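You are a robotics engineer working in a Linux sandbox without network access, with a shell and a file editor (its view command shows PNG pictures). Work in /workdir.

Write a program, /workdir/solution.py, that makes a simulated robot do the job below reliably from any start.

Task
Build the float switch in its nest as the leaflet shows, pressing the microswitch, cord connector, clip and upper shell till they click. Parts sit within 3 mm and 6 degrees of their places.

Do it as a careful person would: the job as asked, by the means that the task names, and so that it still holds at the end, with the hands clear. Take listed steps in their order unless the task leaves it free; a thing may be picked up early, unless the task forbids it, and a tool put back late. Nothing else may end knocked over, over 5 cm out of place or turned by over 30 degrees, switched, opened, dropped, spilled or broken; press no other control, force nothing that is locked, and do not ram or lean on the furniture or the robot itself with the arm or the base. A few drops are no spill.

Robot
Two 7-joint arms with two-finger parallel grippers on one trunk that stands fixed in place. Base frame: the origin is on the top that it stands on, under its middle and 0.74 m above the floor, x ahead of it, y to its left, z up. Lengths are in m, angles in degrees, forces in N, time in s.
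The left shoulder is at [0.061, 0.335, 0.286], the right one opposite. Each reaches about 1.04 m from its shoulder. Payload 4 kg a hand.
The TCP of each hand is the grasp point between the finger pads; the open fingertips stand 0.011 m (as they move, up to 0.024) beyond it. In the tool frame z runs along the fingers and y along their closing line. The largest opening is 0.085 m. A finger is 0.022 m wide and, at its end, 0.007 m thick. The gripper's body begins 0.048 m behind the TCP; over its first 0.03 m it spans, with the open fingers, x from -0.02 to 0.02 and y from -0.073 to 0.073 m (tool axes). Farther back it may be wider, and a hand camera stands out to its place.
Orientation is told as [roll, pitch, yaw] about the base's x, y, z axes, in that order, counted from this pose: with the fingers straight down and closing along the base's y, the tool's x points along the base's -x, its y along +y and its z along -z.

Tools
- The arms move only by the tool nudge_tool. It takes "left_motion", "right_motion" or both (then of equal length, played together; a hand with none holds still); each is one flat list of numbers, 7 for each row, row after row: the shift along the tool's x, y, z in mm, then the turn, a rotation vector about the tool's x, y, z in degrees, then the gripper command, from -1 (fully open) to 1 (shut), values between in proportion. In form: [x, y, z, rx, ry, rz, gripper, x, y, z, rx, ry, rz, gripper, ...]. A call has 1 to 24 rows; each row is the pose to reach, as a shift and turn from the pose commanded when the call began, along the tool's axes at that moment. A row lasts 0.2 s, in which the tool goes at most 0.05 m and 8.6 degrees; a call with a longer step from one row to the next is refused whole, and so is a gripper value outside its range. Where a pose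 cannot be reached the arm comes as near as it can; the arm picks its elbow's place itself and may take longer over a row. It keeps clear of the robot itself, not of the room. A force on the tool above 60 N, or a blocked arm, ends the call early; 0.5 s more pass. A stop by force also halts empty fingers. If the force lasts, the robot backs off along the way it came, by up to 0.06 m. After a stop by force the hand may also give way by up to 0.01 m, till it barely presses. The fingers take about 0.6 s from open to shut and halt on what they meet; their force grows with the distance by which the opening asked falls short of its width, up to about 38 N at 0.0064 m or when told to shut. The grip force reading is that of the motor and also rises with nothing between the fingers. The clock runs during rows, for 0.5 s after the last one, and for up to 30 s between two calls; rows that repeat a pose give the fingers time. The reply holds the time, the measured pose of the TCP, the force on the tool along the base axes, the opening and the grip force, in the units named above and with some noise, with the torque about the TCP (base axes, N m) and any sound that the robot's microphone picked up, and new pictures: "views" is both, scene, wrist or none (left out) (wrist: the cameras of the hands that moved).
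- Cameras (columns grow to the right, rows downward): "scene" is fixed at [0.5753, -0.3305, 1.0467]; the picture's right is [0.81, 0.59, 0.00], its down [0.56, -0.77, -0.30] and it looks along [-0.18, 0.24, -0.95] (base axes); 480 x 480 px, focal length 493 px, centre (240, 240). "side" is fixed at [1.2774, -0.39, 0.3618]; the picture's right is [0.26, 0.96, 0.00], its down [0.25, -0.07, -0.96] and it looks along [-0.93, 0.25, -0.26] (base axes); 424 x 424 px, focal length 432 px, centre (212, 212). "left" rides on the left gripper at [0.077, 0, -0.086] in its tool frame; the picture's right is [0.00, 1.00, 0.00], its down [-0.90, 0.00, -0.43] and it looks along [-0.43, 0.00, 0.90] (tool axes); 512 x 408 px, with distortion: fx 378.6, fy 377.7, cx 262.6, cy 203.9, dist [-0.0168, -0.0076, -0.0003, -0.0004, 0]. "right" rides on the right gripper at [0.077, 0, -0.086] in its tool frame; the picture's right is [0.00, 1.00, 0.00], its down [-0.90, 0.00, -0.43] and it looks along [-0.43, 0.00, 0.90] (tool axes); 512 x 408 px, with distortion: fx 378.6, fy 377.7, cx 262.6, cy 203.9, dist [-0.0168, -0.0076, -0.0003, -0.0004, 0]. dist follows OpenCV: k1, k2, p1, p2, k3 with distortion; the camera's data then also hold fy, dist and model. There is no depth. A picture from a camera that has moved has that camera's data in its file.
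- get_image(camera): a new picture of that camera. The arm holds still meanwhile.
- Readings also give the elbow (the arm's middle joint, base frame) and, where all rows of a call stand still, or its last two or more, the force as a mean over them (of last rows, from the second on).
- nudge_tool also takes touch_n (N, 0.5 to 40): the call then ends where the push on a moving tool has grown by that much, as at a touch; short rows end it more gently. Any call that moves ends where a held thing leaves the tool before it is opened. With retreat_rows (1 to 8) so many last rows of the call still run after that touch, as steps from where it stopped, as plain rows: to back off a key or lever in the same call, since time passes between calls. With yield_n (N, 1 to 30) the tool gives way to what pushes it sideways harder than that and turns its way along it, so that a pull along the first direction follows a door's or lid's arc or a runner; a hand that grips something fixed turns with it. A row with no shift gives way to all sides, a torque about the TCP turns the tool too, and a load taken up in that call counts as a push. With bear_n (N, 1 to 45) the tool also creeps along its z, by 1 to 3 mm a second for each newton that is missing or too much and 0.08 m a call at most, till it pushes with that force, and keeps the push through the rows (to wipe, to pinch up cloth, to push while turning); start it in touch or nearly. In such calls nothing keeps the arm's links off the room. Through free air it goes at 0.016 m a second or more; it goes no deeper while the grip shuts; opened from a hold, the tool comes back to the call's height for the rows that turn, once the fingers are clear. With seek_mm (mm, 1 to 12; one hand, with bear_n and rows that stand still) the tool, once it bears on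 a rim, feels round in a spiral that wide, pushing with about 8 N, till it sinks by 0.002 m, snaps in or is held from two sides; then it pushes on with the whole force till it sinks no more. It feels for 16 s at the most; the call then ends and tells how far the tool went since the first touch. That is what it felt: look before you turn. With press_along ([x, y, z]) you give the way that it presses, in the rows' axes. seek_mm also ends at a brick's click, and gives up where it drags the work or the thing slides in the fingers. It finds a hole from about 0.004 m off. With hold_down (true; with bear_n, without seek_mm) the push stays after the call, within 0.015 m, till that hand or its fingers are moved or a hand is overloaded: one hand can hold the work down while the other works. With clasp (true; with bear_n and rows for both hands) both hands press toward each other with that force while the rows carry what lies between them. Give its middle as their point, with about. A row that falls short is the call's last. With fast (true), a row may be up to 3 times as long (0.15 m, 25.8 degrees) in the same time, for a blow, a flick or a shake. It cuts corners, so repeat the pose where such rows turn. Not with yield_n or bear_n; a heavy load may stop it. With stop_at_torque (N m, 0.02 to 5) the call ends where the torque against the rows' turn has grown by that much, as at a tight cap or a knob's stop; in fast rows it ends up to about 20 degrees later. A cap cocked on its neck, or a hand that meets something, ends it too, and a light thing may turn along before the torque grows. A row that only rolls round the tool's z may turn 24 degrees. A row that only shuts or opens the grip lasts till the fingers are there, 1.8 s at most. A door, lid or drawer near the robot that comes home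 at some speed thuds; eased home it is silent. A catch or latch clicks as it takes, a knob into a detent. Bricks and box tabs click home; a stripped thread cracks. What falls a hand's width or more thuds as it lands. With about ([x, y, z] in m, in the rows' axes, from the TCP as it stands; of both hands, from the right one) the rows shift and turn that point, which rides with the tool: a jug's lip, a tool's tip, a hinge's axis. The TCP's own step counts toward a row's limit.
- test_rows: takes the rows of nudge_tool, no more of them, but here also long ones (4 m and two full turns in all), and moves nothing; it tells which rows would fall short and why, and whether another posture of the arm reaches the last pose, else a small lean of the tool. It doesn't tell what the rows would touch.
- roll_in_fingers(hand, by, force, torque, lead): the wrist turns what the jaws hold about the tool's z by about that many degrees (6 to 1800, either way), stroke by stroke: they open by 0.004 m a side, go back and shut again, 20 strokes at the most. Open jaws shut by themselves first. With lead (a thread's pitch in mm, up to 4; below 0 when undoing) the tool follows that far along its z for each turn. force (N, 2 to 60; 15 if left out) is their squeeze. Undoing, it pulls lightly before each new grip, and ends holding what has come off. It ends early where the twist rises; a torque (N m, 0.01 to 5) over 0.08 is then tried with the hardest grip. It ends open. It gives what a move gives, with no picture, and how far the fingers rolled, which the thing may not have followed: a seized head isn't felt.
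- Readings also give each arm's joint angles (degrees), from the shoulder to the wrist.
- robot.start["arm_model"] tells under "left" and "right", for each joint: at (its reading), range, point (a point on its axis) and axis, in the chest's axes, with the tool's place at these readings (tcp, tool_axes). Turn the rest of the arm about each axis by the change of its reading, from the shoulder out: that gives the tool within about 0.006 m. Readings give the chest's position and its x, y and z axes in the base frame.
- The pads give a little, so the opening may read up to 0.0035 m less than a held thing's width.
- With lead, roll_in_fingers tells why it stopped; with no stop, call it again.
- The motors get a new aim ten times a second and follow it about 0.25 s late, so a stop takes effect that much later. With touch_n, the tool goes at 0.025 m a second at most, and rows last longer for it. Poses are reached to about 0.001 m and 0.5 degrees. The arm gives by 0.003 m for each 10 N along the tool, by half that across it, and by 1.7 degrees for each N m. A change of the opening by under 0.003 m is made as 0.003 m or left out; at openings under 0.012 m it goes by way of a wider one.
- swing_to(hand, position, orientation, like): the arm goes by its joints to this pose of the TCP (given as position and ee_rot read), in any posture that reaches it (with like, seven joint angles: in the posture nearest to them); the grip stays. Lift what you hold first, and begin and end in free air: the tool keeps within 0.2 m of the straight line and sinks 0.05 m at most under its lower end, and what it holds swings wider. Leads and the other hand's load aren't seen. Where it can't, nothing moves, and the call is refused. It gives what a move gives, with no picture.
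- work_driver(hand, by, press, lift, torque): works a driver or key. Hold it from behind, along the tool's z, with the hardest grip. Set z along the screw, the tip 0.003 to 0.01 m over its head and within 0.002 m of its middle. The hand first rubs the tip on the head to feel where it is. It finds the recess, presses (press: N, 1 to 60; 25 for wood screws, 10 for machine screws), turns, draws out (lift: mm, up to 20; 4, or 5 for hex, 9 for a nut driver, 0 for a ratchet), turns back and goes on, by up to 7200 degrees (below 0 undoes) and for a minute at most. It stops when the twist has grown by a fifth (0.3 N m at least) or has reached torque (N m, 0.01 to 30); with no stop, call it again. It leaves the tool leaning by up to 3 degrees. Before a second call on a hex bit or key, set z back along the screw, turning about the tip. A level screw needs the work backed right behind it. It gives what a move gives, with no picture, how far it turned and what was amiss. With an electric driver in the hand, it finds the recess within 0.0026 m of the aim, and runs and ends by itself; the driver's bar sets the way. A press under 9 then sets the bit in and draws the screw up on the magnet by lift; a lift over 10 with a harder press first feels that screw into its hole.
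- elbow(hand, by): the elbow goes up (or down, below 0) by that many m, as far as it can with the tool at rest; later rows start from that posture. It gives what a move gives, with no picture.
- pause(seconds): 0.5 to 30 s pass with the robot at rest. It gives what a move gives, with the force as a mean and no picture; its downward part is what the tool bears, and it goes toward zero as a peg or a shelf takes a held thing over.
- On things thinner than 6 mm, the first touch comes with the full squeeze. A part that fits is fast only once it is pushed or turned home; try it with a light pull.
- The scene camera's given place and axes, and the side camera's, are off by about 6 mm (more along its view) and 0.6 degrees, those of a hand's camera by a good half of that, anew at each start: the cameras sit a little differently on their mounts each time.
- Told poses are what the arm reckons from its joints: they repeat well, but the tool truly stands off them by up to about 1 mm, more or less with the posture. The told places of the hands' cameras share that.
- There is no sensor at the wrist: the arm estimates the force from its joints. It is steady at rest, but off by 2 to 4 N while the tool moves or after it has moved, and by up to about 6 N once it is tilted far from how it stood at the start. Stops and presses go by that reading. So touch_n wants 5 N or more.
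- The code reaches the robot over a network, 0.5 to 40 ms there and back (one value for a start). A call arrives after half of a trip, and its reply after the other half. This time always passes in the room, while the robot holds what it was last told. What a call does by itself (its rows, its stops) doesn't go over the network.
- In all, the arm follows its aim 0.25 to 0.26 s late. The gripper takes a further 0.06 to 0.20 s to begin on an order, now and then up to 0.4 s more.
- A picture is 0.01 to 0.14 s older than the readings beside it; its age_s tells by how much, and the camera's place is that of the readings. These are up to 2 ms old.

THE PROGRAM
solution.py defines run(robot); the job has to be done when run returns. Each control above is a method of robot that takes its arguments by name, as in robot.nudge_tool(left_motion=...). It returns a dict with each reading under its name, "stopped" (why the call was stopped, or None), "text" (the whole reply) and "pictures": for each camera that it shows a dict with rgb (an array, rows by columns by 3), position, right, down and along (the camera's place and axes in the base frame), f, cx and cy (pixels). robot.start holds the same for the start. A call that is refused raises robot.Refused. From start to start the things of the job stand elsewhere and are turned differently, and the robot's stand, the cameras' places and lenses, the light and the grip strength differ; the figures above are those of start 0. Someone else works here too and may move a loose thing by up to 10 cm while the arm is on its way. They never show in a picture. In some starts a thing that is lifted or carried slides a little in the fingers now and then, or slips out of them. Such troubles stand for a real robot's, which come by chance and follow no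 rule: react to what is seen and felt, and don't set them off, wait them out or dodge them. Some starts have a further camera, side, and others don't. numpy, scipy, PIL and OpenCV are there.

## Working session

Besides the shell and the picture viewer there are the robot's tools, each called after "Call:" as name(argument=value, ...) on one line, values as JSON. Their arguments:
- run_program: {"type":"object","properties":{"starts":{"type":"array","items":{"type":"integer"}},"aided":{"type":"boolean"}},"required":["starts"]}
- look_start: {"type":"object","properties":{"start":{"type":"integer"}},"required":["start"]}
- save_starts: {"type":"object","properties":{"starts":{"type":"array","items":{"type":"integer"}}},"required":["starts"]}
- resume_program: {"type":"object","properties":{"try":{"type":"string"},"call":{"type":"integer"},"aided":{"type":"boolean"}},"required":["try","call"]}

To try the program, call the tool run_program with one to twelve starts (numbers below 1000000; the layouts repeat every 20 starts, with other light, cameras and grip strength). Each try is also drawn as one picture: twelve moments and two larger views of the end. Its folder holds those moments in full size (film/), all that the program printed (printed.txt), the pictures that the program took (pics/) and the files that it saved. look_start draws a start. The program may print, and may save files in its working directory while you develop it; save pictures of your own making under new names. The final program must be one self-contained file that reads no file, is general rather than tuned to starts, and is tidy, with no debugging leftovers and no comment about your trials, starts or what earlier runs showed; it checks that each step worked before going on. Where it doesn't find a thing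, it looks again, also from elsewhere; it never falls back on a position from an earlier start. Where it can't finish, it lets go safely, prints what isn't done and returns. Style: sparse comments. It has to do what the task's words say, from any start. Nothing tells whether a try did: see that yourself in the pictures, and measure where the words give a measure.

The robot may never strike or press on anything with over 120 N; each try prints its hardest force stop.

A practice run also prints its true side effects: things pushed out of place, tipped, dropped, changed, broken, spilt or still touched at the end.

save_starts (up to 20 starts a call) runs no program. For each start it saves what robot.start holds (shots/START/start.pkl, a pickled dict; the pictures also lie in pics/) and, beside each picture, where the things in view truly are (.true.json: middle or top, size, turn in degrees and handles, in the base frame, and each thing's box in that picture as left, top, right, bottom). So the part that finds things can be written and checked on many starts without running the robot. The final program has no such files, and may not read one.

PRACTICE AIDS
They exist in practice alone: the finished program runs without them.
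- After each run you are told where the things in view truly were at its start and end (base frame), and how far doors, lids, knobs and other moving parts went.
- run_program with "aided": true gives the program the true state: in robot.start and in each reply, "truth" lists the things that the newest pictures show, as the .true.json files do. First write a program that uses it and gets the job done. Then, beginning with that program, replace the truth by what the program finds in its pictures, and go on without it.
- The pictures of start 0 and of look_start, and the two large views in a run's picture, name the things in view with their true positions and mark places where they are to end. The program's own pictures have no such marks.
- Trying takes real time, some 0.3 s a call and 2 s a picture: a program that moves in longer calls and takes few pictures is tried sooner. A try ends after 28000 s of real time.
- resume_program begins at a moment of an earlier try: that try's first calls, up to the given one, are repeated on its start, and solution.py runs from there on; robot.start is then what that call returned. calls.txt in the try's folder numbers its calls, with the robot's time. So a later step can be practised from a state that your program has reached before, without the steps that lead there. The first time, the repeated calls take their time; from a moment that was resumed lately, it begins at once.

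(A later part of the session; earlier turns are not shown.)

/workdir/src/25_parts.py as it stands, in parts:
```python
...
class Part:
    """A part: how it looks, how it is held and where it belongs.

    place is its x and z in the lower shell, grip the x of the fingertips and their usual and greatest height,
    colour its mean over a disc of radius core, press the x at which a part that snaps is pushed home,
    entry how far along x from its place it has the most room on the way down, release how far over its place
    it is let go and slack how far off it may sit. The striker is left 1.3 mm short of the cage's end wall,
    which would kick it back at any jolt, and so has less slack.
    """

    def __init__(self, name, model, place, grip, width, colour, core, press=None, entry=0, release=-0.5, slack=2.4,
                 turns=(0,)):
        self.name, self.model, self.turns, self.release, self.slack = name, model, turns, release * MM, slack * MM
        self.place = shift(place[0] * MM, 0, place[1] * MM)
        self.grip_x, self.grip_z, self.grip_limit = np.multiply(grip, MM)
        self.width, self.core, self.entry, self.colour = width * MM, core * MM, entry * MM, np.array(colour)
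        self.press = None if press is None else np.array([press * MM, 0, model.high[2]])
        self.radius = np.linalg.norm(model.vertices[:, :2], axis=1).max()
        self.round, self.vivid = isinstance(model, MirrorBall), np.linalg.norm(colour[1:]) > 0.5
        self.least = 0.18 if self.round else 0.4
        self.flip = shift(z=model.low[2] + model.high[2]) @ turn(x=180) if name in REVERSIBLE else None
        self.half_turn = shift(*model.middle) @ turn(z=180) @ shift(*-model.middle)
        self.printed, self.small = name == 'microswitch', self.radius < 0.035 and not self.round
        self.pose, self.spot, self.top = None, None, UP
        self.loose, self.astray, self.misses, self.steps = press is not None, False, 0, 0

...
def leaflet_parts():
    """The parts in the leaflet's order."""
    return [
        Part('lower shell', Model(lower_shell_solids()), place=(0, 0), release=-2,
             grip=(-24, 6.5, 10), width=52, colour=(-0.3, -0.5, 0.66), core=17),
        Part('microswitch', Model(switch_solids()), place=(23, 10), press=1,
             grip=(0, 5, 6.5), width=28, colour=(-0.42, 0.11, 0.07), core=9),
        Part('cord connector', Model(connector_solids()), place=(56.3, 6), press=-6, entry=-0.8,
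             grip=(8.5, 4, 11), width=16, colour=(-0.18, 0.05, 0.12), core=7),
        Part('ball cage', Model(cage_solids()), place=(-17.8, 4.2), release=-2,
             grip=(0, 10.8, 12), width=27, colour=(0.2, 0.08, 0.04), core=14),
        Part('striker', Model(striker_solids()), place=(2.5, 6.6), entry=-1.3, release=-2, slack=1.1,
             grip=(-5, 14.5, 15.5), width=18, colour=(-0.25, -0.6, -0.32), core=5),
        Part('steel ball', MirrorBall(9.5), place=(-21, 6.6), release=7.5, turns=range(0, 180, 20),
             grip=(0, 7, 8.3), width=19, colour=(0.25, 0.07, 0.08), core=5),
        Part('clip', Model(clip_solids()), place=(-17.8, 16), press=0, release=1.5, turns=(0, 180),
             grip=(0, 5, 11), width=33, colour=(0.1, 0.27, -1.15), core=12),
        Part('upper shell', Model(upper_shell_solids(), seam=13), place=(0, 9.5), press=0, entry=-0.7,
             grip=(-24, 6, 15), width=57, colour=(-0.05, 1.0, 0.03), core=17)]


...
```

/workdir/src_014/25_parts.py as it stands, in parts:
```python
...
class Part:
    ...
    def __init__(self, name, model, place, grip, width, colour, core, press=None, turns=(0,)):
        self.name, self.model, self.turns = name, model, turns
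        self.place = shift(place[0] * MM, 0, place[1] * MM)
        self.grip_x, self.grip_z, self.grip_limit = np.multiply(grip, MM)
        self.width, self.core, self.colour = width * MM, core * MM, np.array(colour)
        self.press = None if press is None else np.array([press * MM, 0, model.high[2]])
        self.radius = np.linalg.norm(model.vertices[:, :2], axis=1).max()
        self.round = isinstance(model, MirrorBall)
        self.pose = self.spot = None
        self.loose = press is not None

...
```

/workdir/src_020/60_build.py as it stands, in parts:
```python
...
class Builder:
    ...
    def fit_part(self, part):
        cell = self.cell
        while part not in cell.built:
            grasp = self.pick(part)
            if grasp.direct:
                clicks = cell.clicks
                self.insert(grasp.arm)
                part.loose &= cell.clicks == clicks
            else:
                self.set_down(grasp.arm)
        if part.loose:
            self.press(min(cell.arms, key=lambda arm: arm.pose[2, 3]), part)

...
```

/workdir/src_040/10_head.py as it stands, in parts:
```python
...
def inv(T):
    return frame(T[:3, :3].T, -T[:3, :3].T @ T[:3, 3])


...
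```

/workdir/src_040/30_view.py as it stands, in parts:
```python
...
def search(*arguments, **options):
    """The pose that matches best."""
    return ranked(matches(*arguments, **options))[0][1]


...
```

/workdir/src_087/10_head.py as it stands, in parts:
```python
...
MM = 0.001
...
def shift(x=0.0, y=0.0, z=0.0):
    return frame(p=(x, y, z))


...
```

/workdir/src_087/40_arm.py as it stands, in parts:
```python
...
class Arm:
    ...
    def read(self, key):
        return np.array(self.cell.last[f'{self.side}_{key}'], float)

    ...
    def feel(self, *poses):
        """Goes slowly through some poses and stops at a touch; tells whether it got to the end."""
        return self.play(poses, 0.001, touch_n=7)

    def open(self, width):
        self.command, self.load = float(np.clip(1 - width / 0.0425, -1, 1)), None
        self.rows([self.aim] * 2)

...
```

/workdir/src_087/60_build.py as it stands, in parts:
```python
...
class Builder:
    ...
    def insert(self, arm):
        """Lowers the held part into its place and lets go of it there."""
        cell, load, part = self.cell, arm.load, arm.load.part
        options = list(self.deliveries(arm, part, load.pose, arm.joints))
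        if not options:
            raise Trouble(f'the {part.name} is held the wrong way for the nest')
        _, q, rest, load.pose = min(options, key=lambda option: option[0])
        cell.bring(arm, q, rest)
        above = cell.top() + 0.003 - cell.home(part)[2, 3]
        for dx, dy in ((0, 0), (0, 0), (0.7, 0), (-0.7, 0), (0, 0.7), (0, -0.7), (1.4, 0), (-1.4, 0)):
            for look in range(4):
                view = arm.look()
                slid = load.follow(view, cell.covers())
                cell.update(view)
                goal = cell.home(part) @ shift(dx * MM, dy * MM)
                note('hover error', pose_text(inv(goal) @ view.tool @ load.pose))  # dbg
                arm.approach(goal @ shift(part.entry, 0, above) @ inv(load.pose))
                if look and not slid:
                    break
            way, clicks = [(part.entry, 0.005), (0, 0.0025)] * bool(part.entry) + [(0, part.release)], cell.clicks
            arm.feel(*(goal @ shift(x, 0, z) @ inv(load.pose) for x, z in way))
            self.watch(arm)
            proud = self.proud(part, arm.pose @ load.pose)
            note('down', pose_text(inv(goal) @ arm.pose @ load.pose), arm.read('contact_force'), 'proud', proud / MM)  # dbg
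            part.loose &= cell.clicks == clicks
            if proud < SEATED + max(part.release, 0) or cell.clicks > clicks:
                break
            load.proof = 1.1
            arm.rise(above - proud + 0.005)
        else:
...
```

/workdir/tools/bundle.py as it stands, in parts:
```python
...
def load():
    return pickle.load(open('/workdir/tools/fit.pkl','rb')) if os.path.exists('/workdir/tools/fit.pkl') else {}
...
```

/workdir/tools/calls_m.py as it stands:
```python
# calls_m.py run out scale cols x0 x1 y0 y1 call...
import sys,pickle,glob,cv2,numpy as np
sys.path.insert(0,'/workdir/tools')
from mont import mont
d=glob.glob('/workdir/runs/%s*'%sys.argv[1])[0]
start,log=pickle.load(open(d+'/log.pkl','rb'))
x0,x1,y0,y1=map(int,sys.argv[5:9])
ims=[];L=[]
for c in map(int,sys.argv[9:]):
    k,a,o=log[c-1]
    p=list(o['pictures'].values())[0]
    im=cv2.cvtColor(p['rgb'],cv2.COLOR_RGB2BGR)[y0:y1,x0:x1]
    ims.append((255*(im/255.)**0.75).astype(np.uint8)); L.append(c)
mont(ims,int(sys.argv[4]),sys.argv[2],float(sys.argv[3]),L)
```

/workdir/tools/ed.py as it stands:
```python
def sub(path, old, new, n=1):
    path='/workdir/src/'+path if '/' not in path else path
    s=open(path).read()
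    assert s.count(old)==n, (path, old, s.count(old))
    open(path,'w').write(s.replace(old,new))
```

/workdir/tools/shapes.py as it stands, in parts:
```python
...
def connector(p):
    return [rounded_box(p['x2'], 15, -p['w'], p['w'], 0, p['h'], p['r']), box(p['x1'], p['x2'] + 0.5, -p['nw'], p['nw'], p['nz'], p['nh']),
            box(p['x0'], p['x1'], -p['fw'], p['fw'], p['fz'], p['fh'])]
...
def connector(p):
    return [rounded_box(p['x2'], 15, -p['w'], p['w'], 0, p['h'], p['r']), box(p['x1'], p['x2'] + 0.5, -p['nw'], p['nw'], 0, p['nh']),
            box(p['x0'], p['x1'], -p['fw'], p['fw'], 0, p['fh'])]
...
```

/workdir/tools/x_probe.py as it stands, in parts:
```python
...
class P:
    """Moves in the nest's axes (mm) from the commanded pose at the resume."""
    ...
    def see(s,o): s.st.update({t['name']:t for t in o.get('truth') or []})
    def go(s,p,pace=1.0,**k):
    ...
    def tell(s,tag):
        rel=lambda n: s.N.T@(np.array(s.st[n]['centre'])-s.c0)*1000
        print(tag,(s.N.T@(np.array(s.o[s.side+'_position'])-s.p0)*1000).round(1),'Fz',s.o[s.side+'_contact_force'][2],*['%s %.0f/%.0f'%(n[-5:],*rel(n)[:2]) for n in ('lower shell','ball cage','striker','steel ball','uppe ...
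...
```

View /tmp/m.png

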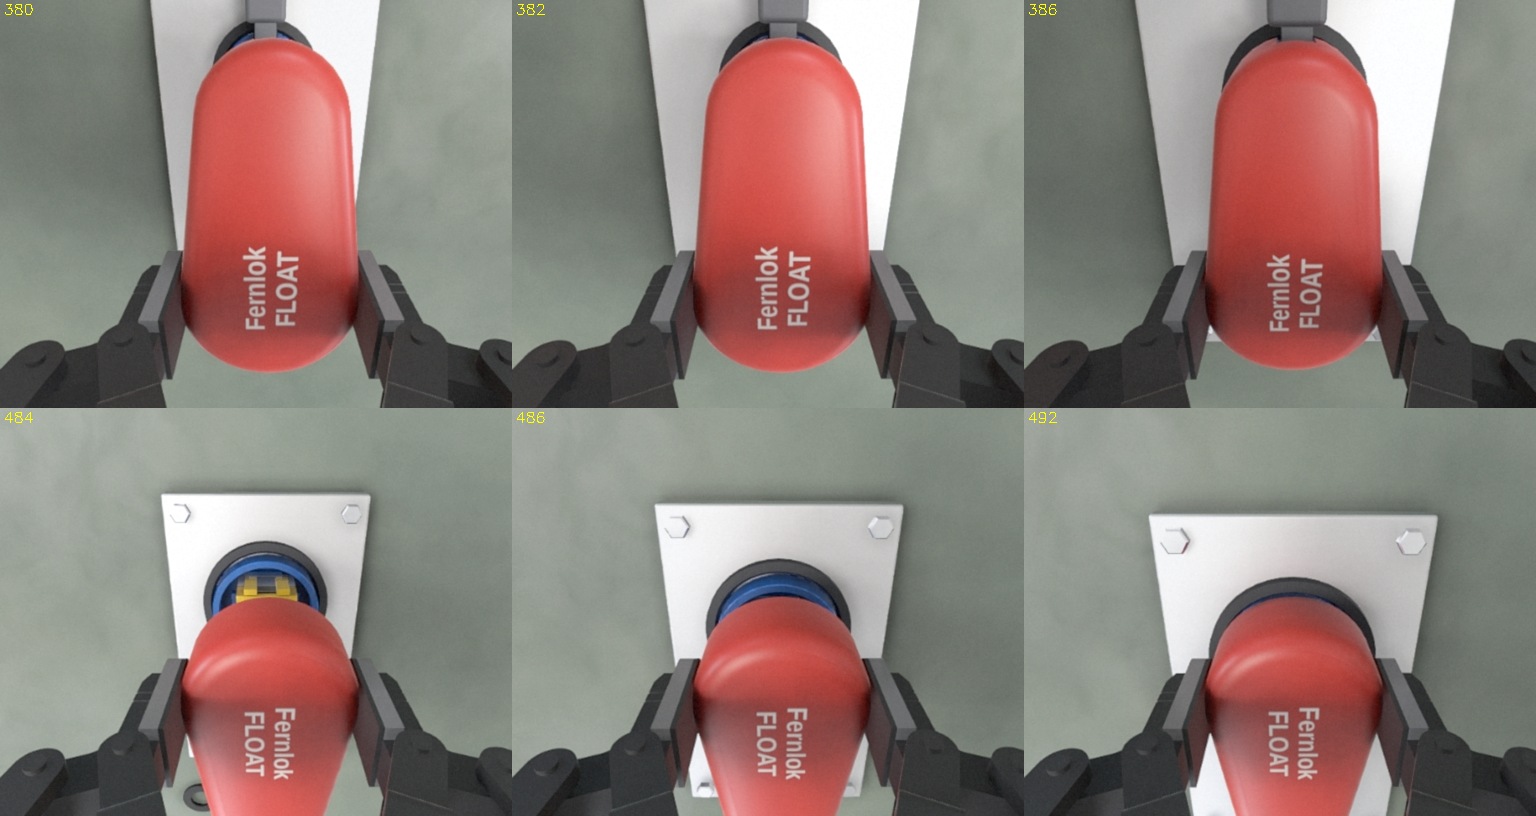

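```bash
cd /workdir && cat > tools/blind.py <<'E'
# per run: for each upper-shell grip, whether the camera is over the narrow end, and the landings
import glob,re,sys,pickle,numpy as np
for b in sys.argv[1:]:
    for d in sorted(glob.glob('/workdir/runs/%s_*'%b)):
        try: L=open(d+'/notes.txt').read().splitlines()
        except: continue
        s,log=pickle.load(open(d+'/log.pkl','rb'))
        part=None; out=[]; low=''
        for l in L:
            if l.startswith('====='): part=l[6:].rsplit(' ',2)[0]; n=int(l.split()[-1])
            if l.startswith('nest moved') and 'lower shell' in l: low=l.split('lower shell ')[1].split(' /')[0]
            if part!='upper shell': continue
            if l.startswith('grasp'): side=re.search(r'(left|right)',l)[1]
            if l.startswith('gripped'):
                yaw=float(l.split(')')[0].split()[-1])
                o=next((o for k,a,o in log[n:] if k=='nudge_tool' and abs(o[side+'_width']-0.057)<0.002 and o[side+'_position'][2]<0.04),None)
                if o is None: continue
                rel=(o[side+'_ee_rot'][2]-yaw+180)%360-180
                out.append([side[0],'BLIND' if abs(rel)>90 else 'norm',[],''])
            if l.startswith('down') and out:
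                v=[float(x) for x in re.findall(r'-?\d+\.\d+',l.split('[')[0])]
                out[-1][2].append('F' if 3<v[2]<8 else 'R' if v[2]>=8 else 'ok'); out[-1][3]=out[-1][3] or low
        for o in out:
            if o[2] and (o[1]=='BLIND' or len(o[2])>1): print(d.split('/')[-1],o[0],o[1],' '.join(o[2]),o[3])
E
python3 tools/blind.py 04? 05? 06? 070 087 | cut -c1-150
```

```text
040_start105 l norm F F R R R (0.6 0.3 0.0 | -0.0 0.0 0.3) 0.20
040_start95 l norm F ok (-0.3 0.4 0.0 | -0.0 0.0 0.3) 0.62
040_start97 r norm F ok (-0.2 0.2 0.0 | 0.0 0.0 0.1) 0.52
041_start106 r norm F ok (-0.2 -0.4 0.0 | 0.0 0.0 0.3) 0.49
041_start112 r norm R ok (-0.8 -0.6 0.0 | 0.0 -0.0 -0.5) 0.43
041_start113 l norm F ok (-0.5 -0.6 -0.0 | 0.0 -0.0 0.1) 0.52
042_start108 l norm F F ok (-0.5 -0.4 0.0 | -0.0 -0.0 0.0) 0.55
043_start122 r norm F ok (-0.4 -0.1 0.0 | 0.0 0.0 0.1) 0.59
046_start126 r norm F ok (-0.0 -0.2 0.0 | -0.0 0.0 -0.1) 0.64
046_start134 r norm R ok (0.1 -0.2 0.0 | -0.0 0.0 -0.4) 0.55
046_start137 r norm F ok (-0.6 -0.2 -0.0 | 0.0 -0.0 0.2) 0.51
056_start139 r norm F ok (-0.4 -0.1 0.0 | 0.0 0.0 0.7) 0.61
056_start143 l norm F ok (-0.6 -0.2 0.0 | 0.0 0.0 -0.1) 0.59
064_start161 r norm F F R F F R R ok (0.4 0.5 -0.0 | -0.0 0.0 -0.1) 0.35
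064_start164 r norm R F F R F ok (-0.8 -0.2 -0.0 | 0.0 -0.0 0.6) 0.50
064_start167 l norm R ok (-0.7 -0.6 0.0 | 0.0 0.0 -0.3) 0.50
064_start169 r norm F ok (-0.3 -0.1 -0.0 | 0.0 -0.0 0.2) 0.32
064_start170 l norm R ok (-0.2 -0.3 0.0 | 0.0 0.0 0.1) 0.47
070_start172 l norm R R R ok (0.0 0.3 -0.0 | -0.0 -0.0 -0.3) 0.31
070_start182 l norm F ok (-0.8 -0.4 0.0 | 0.0 -0.0 0.6) 0.52
087_start184 r norm F F R ok (0.7 -0.2 -0.0 | -0.0 0.0 0.5) 0.51
087_start187 l BLIND F F F F F F F F (-1.0 0.2 0.0 | 0.0 0.0 -0.1) 0.00
087_start187 r BLIND F F F F F F F F (-1.0 0.2 -0.0 | 0.0 0.0 -0.1) 0.00
087_start192 r norm F ok (-1.0 -0.0 -0.0 | -0.0 -0.0 0.3) 0.55
```

```bash
cd /workdir && cat tools/hov.py; python3 tools/hov.py 087 2>&1 | head -20; cat tools/build.py; cat tools/x_kick.py | head -40
```

```text
import sys,glob,pickle
# the call after which the upper shell hovers, just before its first descent
for r in sys.argv[1:]:
    d=glob.glob('/workdir/runs/%s*'%r)[0]; s,log=pickle.load(open(d+'/log.pkl','rb'))
    first=[int(l.split()[-1]) for l in open(d+'/notes.txt') if l.startswith('===== upper')][-1]
    print(d,[i for i,(k,a,o) in enumerate(log) if i>first and a.get('touch_n')==7][1:3])
/workdir/runs/087_start184 [343, 350]
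import glob,sys,re
src=''.join(open(f).read() for f in sorted(glob.glob('/workdir/src/*.py')))
if 'final' in sys.argv:
    src=''.join(l for l in src.splitlines(True) if not l.rstrip().endswith('# dbg'))
else:
    src+=open('/workdir/tools/dbg.py').read()
    for f in sys.argv[1:]: src+=open(f).read()
compile(src,'solution.py','exec')
open('/workdir/solution.py','w').write(src); print(len(src.splitlines()),'lines')
import numpy as np
SIDE='left'
class X:
    """Moves in the tool's axes (mm), from where the commanded pose was at the resume."""
    def __init__(s,robot,grip=1): s.r=robot; s.at=np.zeros(3); s.grip=grip; s.st={}
    def go(s,p,pace=1.0,**k):
        p=np.array(p,float); n=max(1,int(np.ceil(np.linalg.norm(p-s.at)/pace)))
        pts=list(np.linspace(s.at,p,n+1)[1:])+[p]
        for i in range(0,len(pts),24):
            rows=[float(x) for q in pts[i:i+24] for x in (*(q-s.at),0,0,0,s.grip)]
            s.o=s.r.nudge_tool(**{SIDE+'_motion':rows},**k); s.at=pts[i:i+24][-1]
    def tell(s,tag):
        o=s.r.get_image(camera=SIDE); s.st.update({t['name']:t for t in o.get('truth') or []})
        c=lambda n: np.array(s.st[n]['centre'] if n in s.st else [0,0,0])*1000
        print(tag,s.at.round(1),'F',s.o[SIDE+'_contact_force'],*['%s %.0f/%.0f/%.0f'%(n[-5:],*c(n)) for n in ('lower shell','ball cage','striker','steel ball','cage clip')],flush=True)
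        return c('striker')[0]
```

```bash
cd /workdir && python3 - <<'E'
exec(open('tools/ed.py').read())
f='src/25_parts.py'
sub(f,'''    entry how far along x from its place it has the most room on the way down, release how far over its place
    it is let go and slack how far off it may sit. The striker is left 1.3 mm short of the cage's end wall,
    which would kick it back at any jolt, and so has less slack.
''','''    way the x and z from its place at which it has the most room on the way down, release how far over its place
    it is let go and slack how far off it may sit. The striker is left 1.3 mm short of the cage's end wall,
    which would kick it back at any jolt, and so has less slack. The upper shell comes down behind the clip
    and moves forward before it reaches the connector.
''')
sub(f,'press=None, entry=0, release','press=None, way=(), release')
sub(f,'''        self.width, self.core, self.entry, self.colour = width * MM, core * MM, entry * MM, np.array(colour)
''','''        self.width, self.core, self.colour = width * MM, core * MM, np.array(colour)
        self.way = np.array([*way, (0, release)]) * MM
''')
sub(f,'press=-6, entry=-0.8,','press=-6, way=[(-0.8, 5), (0, 2.5)],')
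sub(f,"place=(2.5, 6.6), entry=-1.3, release=-2, slack=1.1,","place=(2.5, 6.6), way=[(-1.3, 5), (0, 2.5)], release=-2, slack=1.1,")
sub(f,'''place=(0, 9.5), press=0, entry=-0.7,
''','''place=(0, 9.5), press=0,
             way=[(-2.2, 15), (-0.7, 11.5), (-0.7, 5), (0, 2.5)],
''')
f='src/60_build.py'
sub(f,"shift(part.entry, 0, above)","shift(part.way[0, 0], 0, above)")
sub(f,'''            way, clicks = [(part.entry, 0.005), (0, 0.0025)] * bool(part.entry) + [(0, part.release)], cell.clicks
            arm.feel(*(goal @ shift(x, 0, z) @ inv(load.pose) for x, z in way))
''','''            clicks = cell.clicks
            arm.feel(*(goal @ shift(x, 0, z) @ inv(load.pose) for x, z in part.way))
''')
E
grep -n "entry" src/*.py tools/off.py | head; python3 tools/hov.py 087_start184 087_start186 087_start188 087_start190 087_start191 087_start192; sed -n 336,346p runs/087_start184/calls.txt
```

```text
/workdir/runs/087_start184 [343, 350]
/workdir/runs/087_start186 [251, 252]
/workdir/runs/087_start188 [250, 251]
/workdir/runs/087_start190 [233, 234]
/workdir/runs/087_start191 [234, 235]
/workdir/runs/087_start192 [225, 232]
336 630.5 s get_image
337 637.5 s swing_to
338 637.5 s get_image
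339 640.5 s nudge_tool
340 640.5 s get_image
341 642.6 s nudge_tool
342 642.6 s get_image
343 644.6 s nudge_tool
344 650.0 s nudge_tool
345 650.0 s get_image
346 651.7 s nudge_tool
```

```bash
cd /workdir && cat tools/x_probe.py | sed '/^def probe/,$d' > solution.py && cat >> solution.py <<'E'
def run(robot):
    x=P(robot); top=(x.st['upper shell']['centre'][2]-0.0320)*1000
    x.o=robot.start; x.tell('start')
    for dx in (0,0.6,1.2,1.8,2.4):
        way=[(dx+0.7+a,0,z-top) for a,z in ((-2.2,top),(-2.2,15),(-0.7,11.5),(-0.7,5),(0,2.5))]
        done=[]
        for p in way:
            ok=x.go(p,touch_n=7)
            if not ok: break
            done.append(p)
        x.see(robot.get_image(camera=x.side)); x.tell('%4.1f %s %d'%(dx,ok,len(done)))
        tilt=x.st['upper shell']['tilt']
        for p in done[::-1]: x.go(p,2)
        x.see(robot.get_image(camera='scene')); x.see(robot.get_image(camera=x.side)); x.tell('   up')
        if tilt>2: break
E
```

```text
(no output)
```

Call:
resume_program(try="087_start188", call=250, aided=true)

```text
start 188: the program ran to its end; ended at 429 s after 28 calls; force stops 0; side effects: fs upper is still touched; picture: runs/088_start188/film.png
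truly, at the start (base frame, m): lower shell middle [0.147, -0.121, 0.009], turned -99.0 degrees; ball cage middle [0.419, 0.028, 0.008], turned 77.0 degrees; striker middle [0.272, -0.134, 0.01], turned 108.0 degrees; steel ball middle [0.472, -0.055, 0.01], turned -112.0 degrees; microswitch middle [0.081, -0.164, 0.005], turned -112.0 degrees; cord connector middle [0.31, 0.033, 0.008], turned 69.0 degrees; cage clip middle [0.508, 0.067, 0.008], turned 62.0 degrees; upper shell middle [0.406, -0.206, 0.014], turned -16.0 degrees; leaflet middle [0.42, 0.278, 0.133], turned 11.0 degrees
truly, at the end (base frame, m): lower shell middle [0.302, -0.05, 0.017], turned 0.0 degrees; ball cage middle [0.285, -0.051, 0.02], turned 0.0 degrees; striker middle [0.307, -0.05, 0.025], turned 0.0 degrees; steel ball middle [0.283, -0.051, 0.024], turned -112.0 degrees; microswitch middle [0.325, -0.05, 0.023], turned 0.0 degrees; cord connector middle [0.36, -0.05, 0.022], turned 0.0 degrees; cage clip middle [0.285, -0.051, 0.032], turned 0.0 degrees; upper shell middle [0.3, -0.05, 0.058], turned 0.0 degrees; leaflet middle [0.42, 0.278, 0.133], turned 11.0 degrees
start [0. 0. 0.] Fz 0.9 shell 0/0  cage -17/-1 riker 4/0  ball -19/-1 shell -1/0 z 57 tilt 0
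 0.0 True 5 [  0.   -0.5 -22.4] Fz 1.0 shell 0/0  cage -17/-1 riker 4/0  ball -19/-1 shell 0/0 z 35 tilt 2
   up [-2.1  0.  -0.2] Fz -1.7 shell 0/0  cage -17/-1 riker 4/0  ball -19/-1 shell -3/0 z 58 tilt 2
 0.6 True 5 [  0.4   0.2 -22.3] Fz 1.5 shell 0/0  cage -17/-1 riker 5/0  ball -19/-1 shell 0/0 z 36 tilt 3
   up [-1.7 -0.1 -0.3] Fz -0.7 shell 0/0  cage -17/-1 riker 5/0  ball -19/-1 shell -2/0 z 58 tilt 3
```

```bash
cd /workdir && cat tools/x_probe.py | sed '/^def probe/,$d' > /tmp/base.py && cp /tmp/base.py solution.py && cat >> solution.py <<'E'
def run(robot):
    x=P(robot); top=(x.st['upper shell']['centre'][2]-0.0320)*1000
    x.o=robot.start; x.tell('start')
    for dx in (0,):
        way=[(dx+0.7+a,0,z-top) for a,z in ((-2.2,top),(-2.2,15),(-0.7,11.5),(-0.7,10),(-0.7,8.5),(-0.7,7),(-0.7,5),(0,2.5))]
        for p in way:
            ok=x.go(p,touch_n=7)
            x.tell('%4.1f %s %.1f'%(dx,ok,p[2]+top)); print(x.st['upper shell']['foot_top_z'],x.st['upper shell']['yaw'],x.o[x.side+'_ee_rot'])
            if not ok: break
E
```

```text
(no output)
```

Call:
resume_program(try="087_start188", call=250, aided=true)

```text
start 188: the program ran to its end; ended at 410 s after 10 calls; force stops 0; side effects: fs upper is still touched; picture: runs/089_start188/film.png
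truly, at the start (base frame, m): lower shell middle [0.147, -0.121, 0.009], turned -99.0 degrees; ball cage middle [0.419, 0.028, 0.008], turned 77.0 degrees; striker middle [0.272, -0.134, 0.01], turned 108.0 degrees; steel ball middle [0.472, -0.055, 0.01], turned -112.0 degrees; microswitch middle [0.081, -0.164, 0.005], turned -112.0 degrees; cord connector middle [0.31, 0.033, 0.008], turned 69.0 degrees; cage clip middle [0.508, 0.067, 0.008], turned 62.0 degrees; upper shell middle [0.406, -0.206, 0.014], turned -16.0 degrees; leaflet middle [0.42, 0.278, 0.133], turned 11.0 degrees
truly, at the end (base frame, m): lower shell middle [0.303, -0.05, 0.017], turned 0.0 degrees; microswitch middle [0.325, -0.05, 0.023], turned 0.0 degrees; cord connector middle [0.361, -0.05, 0.022], turned 0.0 degrees; cage clip middle [0.285, -0.051, 0.032], turned 0.0 degrees; upper shell middle [0.301, -0.051, 0.036], turned 0.0 degrees; leaflet middle [0.42, 0.278, 0.133], turned 11.0 degrees
start [0. 0. 0.] Fz 0.9 shell 0/0  cage -17/-1 shell -1/0 z 57 tilt 0
 0.0 True 25.0 [-1.4 -0.6 -0.2] Fz 0.3 shell 0/0  cage -17/-1 shell -2/0 z 57 tilt 0
[0.042, 0.071] 0.0 [-0.1, -0.1, -0.2]
 0.0 True 15.0 [ -1.6  -0.3 -10. ] Fz 1.5 shell 0/0  cage -17/-1 shell -2/0 z 47 tilt 0
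[0.033, 0.061] 0.0 [-0.1, -0.1, -0.2]
 0.0 True 11.5 [ -0.6   0.1 -13.6] Fz 1.5 shell 0/0  cage -17/-1 shell -1/0 z 43 tilt 0
[0.029, 0.058] 0.0 [-0.1, -0.1, -0.2]
 0.0 True 10.0 [ -0.4   0.  -14.7] Fz 1.7 shell 0/0  cage -17/-1 shell -1/0 z 42 tilt 0
[0.028, 0.057] 0.0 [-0.1, -0.1, -0.2]
 0.0 True 8.5 [ -0.6   0.3 -16. ] Fz 1.8 shell 0/0  cage -17/-1 shell -1/0 z 41 tilt 0
[0.027, 0.055] 0.0 [-0.1, -0.1, -0.2]
 0.0 True 7.0 [ -0.6   0.1 -17.1] Fz 3.8 shell 0/0  cage -17/-1 shell -1/0 z 40 tilt 0
[0.025, 0.055] 0.0 [-0.1, -0.4, -0.2]
 0.0 True 5.0 [ -0.6   0.1 -18.8] Fz 3.5 shell 0/0  cage -17/-1 shell -1/0 z 39 tilt 2
[0.023, 0.055] 0.0 [-0.2, -0.4, -0.2]
 0.0 True 2.5 [  0.   -0.6 -22.1] Fz 1.0 shell 1/0  cage -17/-1 shell -1/-1 z 36 tilt 3
[0.019, 0.053] 0.0 [-0.2, -0.1, -0.2]
```

```bash
cd /workdir && cp /tmp/base.py solution.py && cat >> solution.py <<'E'
def run(robot):
    x=P(robot); top=(x.st['upper shell']['centre'][2]-0.0320)*1000
    x.o=robot.start; x.tell('start')
    for dx in (0,):
        way=[(dx+0.7+a,0,z-top) for a,z in ((-0.7,15),(-0.7,11.5),(-0.7,10),(-0.7,8.5),(-0.7,7),(-0.7,5),(0,2.5))]
        for p in way:
            ok=x.go(p,touch_n=7)
            x.tell('%4.1f %s %.1f'%(dx,ok,p[2]+top)); print(x.st['upper shell']['foot_top_z'],x.st['upper shell']['yaw'],x.o[x.side+'_ee_rot'])
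            if not ok: break
E
```

```text
(no output)
```

Call:
resume_program(try="087_start188", call=250, aided=true)

```text
start 188: the program ran to its end; ended at 409 s after 9 calls; force stops 0; side effects: fs upper is still touched; picture: runs/090_start188/film.png
truly, at the start (base frame, m): lower shell middle [0.147, -0.121, 0.009], turned -99.0 degrees; ball cage middle [0.419, 0.028, 0.008], turned 77.0 degrees; striker middle [0.272, -0.134, 0.01], turned 108.0 degrees; steel ball middle [0.472, -0.055, 0.01], turned -112.0 degrees; microswitch middle [0.081, -0.164, 0.005], turned -112.0 degrees; cord connector middle [0.31, 0.033, 0.008], turned 69.0 degrees; cage clip middle [0.508, 0.067, 0.008], turned 62.0 degrees; upper shell middle [0.406, -0.206, 0.014], turned -16.0 degrees; leaflet middle [0.42, 0.278, 0.133], turned 11.0 degrees
truly, at the end (base frame, m): lower shell middle [0.302, -0.05, 0.017], turned 0.0 degrees; microswitch middle [0.325, -0.05, 0.023], turned 0.0 degrees; cord connector middle [0.36, -0.05, 0.022], turned 0.0 degrees; cage clip middle [0.285, -0.051, 0.032], turned 0.0 degrees; upper shell middle [0.301, -0.05, 0.036], turned 0.0 degrees; leaflet middle [0.42, 0.278, 0.133], turned 11.0 degrees
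start [0. 0. 0.] Fz 0.9 shell 0/0  cage -17/-1 shell -1/0 z 57 tilt 0
 0.0 True 15.0 [-0.6 -0.2 -9.9] Fz 1.6 shell 0/0  cage -17/-1 shell -1/0 z 47 tilt 0
[0.032, 0.062] 0.0 [0.2, 0.2, -0.2]
 0.0 True 11.5 [ -0.9  -0.4 -13.6] Fz 1.5 shell 0/0  cage -17/-1 shell -1/0 z 43 tilt 0
[0.028, 0.058] 0.0 [0.2, 0.2, -0.2]
 0.0 True 10.0 [ -0.7  -0.5 -14.7] Fz 1.5 shell 0/0  cage -17/-1 shell -1/0 z 42 tilt 0
[0.027, 0.057] 0.0 [0.2, 0.2, -0.2]
 0.0 True 8.5 [ -0.7  -0.3 -15.7] Fz 1.8 shell 0/0  cage -17/-1 shell -1/0 z 41 tilt 0
[0.026, 0.056] 0.0 [0.2, 0.2, -0.2]
 0.0 True 7.0 [ -0.3   0.  -17. ] Fz 4.4 shell 0/0  cage -17/-1 shell -1/0 z 40 tilt 0
[0.026, 0.055] 0.0 [0.2, -0.1, -0.2]
 0.0 True 5.0 [ -0.4   0.1 -19.2] Fz 4.2 shell 0/0  cage -17/-1 shell -1/0 z 39 tilt 2
[0.022, 0.055] 0.0 [0.2, -0.1, -0.2]
 0.0 True 2.5 [ -0.1   0.  -22.1] Fz 2.1 shell 0/0  cage -17/-1 shell -1/0 z 36 tilt 3
[0.019, 0.053] 0.0 [0.2, 0.3, -0.2]
```

```bash
cd /workdir && cat > tools/x_two.py <<'E'
def two(robot,offsets):
    x=P(robot); top=(x.st['upper shell']['centre'][2]-0.0320)*1000
    x.o=robot.start; x.tell('start')
    F=lambda: x.o[x.side+'_contact_force'][2]
    for dx,dy in offsets:
        way=[(a+0.7,dy,z-top) for a,z in ((-2.2,top),(-2.2,15),(dx,11.5),(dx,9.5))]
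        for p in way: x.go(p,touch_n=7)
        f0=F(); x.go((dx+0.7,dy,6.8-top),touch_n=7); x.tell('%4.1f %4.1f dF %.1f top %s'%(dx,dy,F()-f0,x.st['upper shell']['foot_top_z']))
        if F()-f0<1.2:
            x.go((dx+0.7,dy,3.5-top),touch_n=7); x.tell('      deeper dF %.1f'%(F()-f0))
        tilt=x.st['upper shell']['tilt']
        for p in way[::-1]: x.go(p,2)
        x.see(robot.get_image(camera='scene')); x.see(robot.get_image(camera=x.side)); x.tell('      up')
        if tilt>2: break
E
cp /tmp/base.py solution.py && cat tools/x_two.py >> solution.py && cat >> solution.py <<'E'
def run(robot): two(robot,[(-0.7,0),(-0.7,-0.6),(-0.7,0.6),(0,0),(0.7,0),(1.4,0),(2.1,0)])
E
```

```text
(no output)
```

Call:
resume_program(try="087_start188", call=250, aided=true)

```text
start 188: the program ran to its end; ended at 496 s after 84 calls; force stops 0; side effects: fs upper is still touched; picture: runs/091_start188/film.png
truly, at the start (base frame, m): lower shell middle [0.147, -0.121, 0.009], turned -99.0 degrees; ball cage middle [0.419, 0.028, 0.008], turned 77.0 degrees; striker middle [0.272, -0.134, 0.01], turned 108.0 degrees; steel ball middle [0.472, -0.055, 0.01], turned -112.0 degrees; microswitch middle [0.081, -0.164, 0.005], turned -112.0 degrees; cord connector middle [0.31, 0.033, 0.008], turned 69.0 degrees; cage clip middle [0.508, 0.067, 0.008], turned 62.0 degrees; upper shell middle [0.406, -0.206, 0.014], turned -16.0 degrees; leaflet middle [0.42, 0.278, 0.133], turned 11.0 degrees
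truly, at the end (base frame, m): lower shell middle [0.303, -0.05, 0.017], turned 0.0 degrees; microswitch middle [0.325, -0.05, 0.023], turned 0.0 degrees; cord connector middle [0.361, -0.05, 0.022], turned 0.0 degrees; cage clip middle [0.286, -0.05, 0.032], turned -1.0 degrees; upper shell middle [0.3, -0.05, 0.057], turned 0.0 degrees; leaflet middle [0.42, 0.278, 0.133], turned 11.0 degrees
start [0. 0. 0.] Fz 0.9 shell 0/0  cage -17/-1 shell -1/0 z 57 tilt 0
-0.7  0.0 dF -0.2 top [0.025, 0.054] [ -0.8  -0.5 -18.1] Fz 1.2 shell 0/0  cage -17/-1 shell -1/-1 z 39 tilt 0
      deeper dF 0.0 [ -0.3  -0.2 -21.4] Fz 1.4 shell 0/0  cage -18/-1 shell -1/0 z 36 tilt 0
      up [-2.5 -0.2  0.5] Fz -0.8 shell 0/0  cage -18/-1 shell -3/0 z 57 tilt 0
-0.7 -0.6 dF 0.3 top [0.025, 0.054] [ -0.3  -1.1 -17.7] Fz 1.5 shell 0/0  cage -18/-1 shell -1/-1 z 39 tilt 0
      deeper dF 0.4 [ -0.2  -0.7 -21.7] Fz 1.6 shell 0/0  cage -18/-1 shell 0/-1 z 35 tilt 0
      up [-2.  -0.6  0.5] Fz -2.2 shell 0/0  cage -18/-1 shell -2/-1 z 58 tilt 0
-0.7  0.6 dF 2.7 top [0.025, 0.055] [ -0.4   0.5 -17.1] Fz 2.0 shell 0/0  cage -18/-1 shell -1/0 z 40 tilt 0
      up [-2.   0.6 -0.4] Fz -1.8 shell 0/0  cage -18/-1 shell -2/1 z 57 tilt 0
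 0.0  0.0 dF 2.5 top [0.025, 0.055] [  0.5  -0.2 -17.7] Fz 2.5 shell 0/0  cage -18/-1 shell 0/0 z 40 tilt 1
      up [-2.   0.  -0.2] Fz -2.0 shell 0/0  cage -18/-1 shell -2/0 z 57 tilt 0
 0.7  0.0 dF 0.3 top [0.025, 0.054] [  1.   -0.3 -17.9] Fz 0.8 shell 0/0  cage -18/-1 shell 1/0 z 39 tilt 0
      deeper dF 0.0 [  1.   -0.4 -21.9] Fz 0.5 shell 1/0  cage -18/-1 shell 1/0 z 35 tilt 0
      up [-1.9 -0.1 -0.2] Fz -0.8 shell 1/0  cage -18/-1 shell -2/0 z 57 tilt 0
 1.4  0.0 dF 0.4 top [0.024, 0.054] [  0.9  -0.7 -18.1] Fz 1.9 shell 1/0  cage -18/-1 shell 1/0 z 39 tilt 0
      deeper dF -0.6 [  1.5  -0.1 -21.1] Fz 0.9 shell 1/0  cage -18/-1 shell 1/0 z 36 tilt 0
      up [-2.2 -0.3  0.1] Fz -1.2 shell 1/0  cage -18/-1 shell -2/0 z 57 tilt 0
 2.1  0.0 dF 0.5 top [0.025, 0.054] [  2.2  -0.2 -17.6] Fz 1.1 shell 1/0  cage -18/-1 shell 2/0 z 39 tilt 0
      deeper dF -0.8 [  1.3  -0.2 -21.8] Fz -0.2 shell 1/0  cage -18/-1 shell 1/0 z 35 tilt 0
      up [-2.1 -0.2 -0.3] Fz -0.8 shell 1/0  cage -18/-1 shell -2/0 z 57 tilt 0
```

```bash
cd /workdir && cp /tmp/base.py solution.py && cat tools/x_two.py >> solution.py && cat >> solution.py <<'E'
def run(robot):
    two(robot,[(-0.7,0),(-0.7,-0.6),(-0.7,0.6),(0,0.6),(0.7,0.6),(1.4,0.6),(2.1,0.6)])
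    for c in ('side','left','right','scene'):
        try: print(c,[(t['name'],t['centre']) for t in robot.get_image(camera=c)['truth'] if t['name'] in('steel ball','striker','lower shell','cage clip')])
        except Exception as e: print(e)
E
```

```text
(no output)
```

Call:
resume_program(try="087_start184", call=343, aided=true)

```text
start 184: the program ran to its end; ended at 712 s after 63 calls; force stops 0; side effects: fs upper is still touched; picture: runs/092_start184/film.png
truly, at the start (base frame, m): lower shell middle [0.324, -0.122, 0.009], turned -131.0 degrees; ball cage middle [0.33, 0.086, 0.008], turned 59.0 degrees; striker middle [0.371, -0.033, 0.01], turned -122.0 degrees; steel ball middle [0.641, -0.205, 0.01], turned -66.0 degrees; microswitch middle [0.496, -0.167, 0.005], turned 162.0 degrees; cord connector middle [0.553, -0.14, 0.008], turned 41.0 degrees; cage clip middle [0.668, 0.072, 0.008], turned 80.0 degrees; upper shell middle [0.414, 0.084, 0.014], turned -93.0 degrees; leaflet middle [0.404, 0.276, 0.133], turned -6.0 degrees
truly, at the end (base frame, m): lower shell middle [0.503, -0.05, 0.017], turned 0.0 degrees; ball cage middle [0.486, -0.05, 0.02], turned 0.0 degrees; microswitch middle [0.525, -0.05, 0.023], turned 0.0 degrees; cord connector middle [0.561, -0.05, 0.022], turned 0.0 degrees; cage clip middle [0.486, -0.05, 0.032], turned 0.0 degrees; upper shell middle [0.502, -0.05, 0.059], turned 1.0 degrees; leaflet middle [0.404, 0.276, 0.133], turned -6.0 degrees
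start [0. 0. 0.] Fz -0.8 shell 0/0  cage -18/0 riker 2/0  ball -21/-1 shell 0/0 z 57 tilt 1
-0.7  0.0 dF -1.8 top [0.024, 0.054] [  0.    0.2 -18.3] Fz -2.3 shell 0/0  cage -18/0 riker 2/0  ball -21/-1 shell 0/0 z 39 tilt 1
      deeper dF -0.4 [  0.    0.2 -21.5] Fz -0.9 shell 0/0  cage -18/0 riker 2/0  ball -21/-1 shell 0/0 z 35 tilt 1
      up [-1.2  0.2 -0.2] Fz -3.9 shell 0/0  cage -18/0 riker 2/1  ball -21/-1 shell -2/0 z 57 tilt 1
-0.7 -0.6 dF 1.9 top [0.024, 0.053] [ -0.5  -0.3 -18.7] Fz 0.7 shell 0/0  cage -18/0 riker 2/1  ball -21/-1 shell 0/-1 z 39 tilt 1
      up [-1.5 -0.6  0.3] Fz -1.3 shell 0/0  cage -18/0 riker 2/1  ball -21/-1 shell -2/-1 z 57 tilt 1
-0.7  0.6 dF 2.4 top [0.025, 0.055] [  0.4   1.  -17.9] Fz 2.8 shell 0/0  cage -18/0 riker 2/1  ball -21/-1 shell 0/1 z 40 tilt 1
      up [-1.2  1.  -0.5] Fz -2.1 shell 0/0  cage -18/0 riker 2/1  ball -21/-1 shell -1/1 z 57 tilt 1
 0.0  0.6 dF 2.8 top [0.024, 0.055] [  0.4   0.8 -18. ] Fz 1.9 shell 0/0  cage -18/0 riker 3/1  ball -21/-1 shell 0/0 z 40 tilt 1
      up [-1.3  0.9  0. ] Fz -3.3 shell 0/0  cage -18/0 riker 3/1  ball -21/-1 shell -2/1 z 58 tilt 1
 0.7  0.6 dF -1.1 top [0.023, 0.059] [  1.5   1.  -17.6] Fz 2.0 shell 0/0  cage -17/0 riker 3/1  ball -21/0 shell 1/1 z 41 tilt 4
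      deeper dF 3.6 [  1.6   1.  -18.8] Fz 6.7 shell 0/0  cage -17/0 riker 3/1  ball -20/0 shell 1/1 z 40 tilt 4
      up [-0.8  0.8  0.2] Fz -3.1 shell 0/0  cage -17/0 riker 3/1  ball -21/0 shell -1/1 z 59 tilt 4
side [('lower shell', [0.503, -0.05, 0.017]), ('striker', [0.506, -0.049, 0.025]), ('steel ball', [0.482, -0.05, 0.024]), ('cage clip', [0.486, -0.05, 0.032])]
left [('lower shell', [0.503, -0.05, 0.017]), ('cage clip', [0.486, -0.05, 0.032])]
right [('lower shell', [0.503, -0.05, 0.017]), ('cage clip', [0.486, -0.05, 0.032])]
scene [('lower shell', [0.503, -0.05, 0.017]), ('cage clip', [0.486, -0.05, 0.032])]
```

```bash
cd /workdir && python3 - <<'E'
exec(open('tools/ed.py').read())
sub('src/60_build.py',"((0, 0), (0, 0), (0.7, 0), (-0.7, 0), (0, 0.7), (0, -0.7), (1.4, 0), (-1.4, 0))","((0, 0), (0, 0), (0, -0.7), (0, 0.7), (0.7, 0), (-0.7, 0), (1.4, 0), (-1.4, 0))")
E
python3 tools/calls_m.py 087_start194 /tmp/m.png 2 3 130 390 80 320 223 225 228 231 246 249; cat tools/off.py | head -60; ls runs | sed 's/_.*//' | uniq -c | awk '{printf "%s:%s ",$2,$1}'
```

```text
# offline harness for the astray cases of a run
import sys,pickle,glob,time,os
sys.path.insert(0,'/workdir/tools')
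from mont import mont
src=''.join(open(f).read() for f in sorted(glob.glob('/workdir/'+os.environ.get('SRC','src')+'/*.py')))
exec(compile(src,'src','exec'))
exec('def draw'+open('/workdir/tools/lib.py').read().split('def draw')[1])
np.set_printoptions(precision=3,suppress=True,linewidth=170)
def note(*a): print('     ',*[round(float(x),3) if isinstance(x,(float,np.floating)) else x for x in a]) if VERBOSE else None
VERBOSE=True
def pose_text(T): return '(%.1f %.1f %.1f | %.1f %.1f %.1f)' % (*T[:3, 3] * 1000, *Rotation.from_matrix(T[:3, :3]).as_euler('xyz', degrees=True))
def truth_world(p): return ''
def truth_text(c,p): return ''
def trace(*a): pass
class Rob:
    class Refused(Exception): pass
def rundir(n): return glob.glob('/workdir/runs/%s*'%n)[0]
def setup(start,log,case):
    r=Rob(); r.start=start; r.log=[]; b=Builder(r); cell=b.cell
    cell.nest,cell.leaflet=case['nest'],case['leaflet']; cell.surveyed=cell.nest
    for p in cell.parts: p.pose,p.spot=case['parts'][p.name]
    cell.built=[p for n in case['built'] for p in cell.parts if p.name==n]
    arm=next(a for a in cell.arms if a.side==case['side']); arm.mount=case['mount']
    def view(i):
        cell.last=next(o for _,_,o in log[i::-1] if 'left_width' in o)
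        return View(log[i][2]['pictures'][arm.side],arm)
    second=view(case['second']); first=view(case['first'])
    cell.look_at=lambda *a,**k: second
    return b,cell,next(p for p in cell.parts if p.name==case['part']),first,second
def cases(n):
    d=rundir(n); start,log=pickle.load(open(d+'/log.pkl','rb'))
    for c in pickle.load(open(d+'/cases.pkl','rb')): yield c,setup(start,log,c)
def sheet(ims,path='/workdir/view/a.png',n=4,size=300):
    ims=[cv2.resize(i,(size,size),interpolation=cv2.INTER_AREA) for i in ims]
    while len(ims)%n: ims.append(np.zeros((size,size,3),np.uint8))
    cv2.imwrite(path,np.vstack([np.hstack(ims[i:i+n]) for i in range(0,len(ims),n)]))
class FakeArm:
    def __init__(s,p): s.width,s.mount,s.side,s.stray,s.cell,s.lift=p['width'],p['mount'],p['side'],np.eye(4),None,0.0
def mkview(p): return View(p['pic'],FakeArm(p))
def dataset(name): return pickle.load(open('/workdir/view/set_%s.pkl'%name.replace(' ','_'),'rb'))
PARTS={p.name:p for p in leaflet_parts()}
002:1 003:1 004:1 005:1 006:1 007:1 008:1 009:1 010:1 011:1 012:1 013:1 014:6 015:1 016:1 017:1 018:1 019:1 020:4 021:6 022:6 023:1 024:1 025:4 026:1 027:1 028:4 029:4 030:12 036:12 037:12 038:12 039:12 040:12 041:12 042:4 043:12 044:1 045:1 046:12 047:1 048:1 049:1 050:1 051:1 052:1 053:1 054:1 055:1 056:12 057:11 058:1 059:1 060:1 061:1 062:1 063:2 064:12 065:1 066:1 067:1 068:1 069:1 070:12 071:1 072:1 073:1 074:1 075:1 076:1 077:1 078:1 079:1 080:1 081:1 082:1 083:1 084:1 085:1 086:1 087:12 088:1 089:1 090:1 091:1 092:1 
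```

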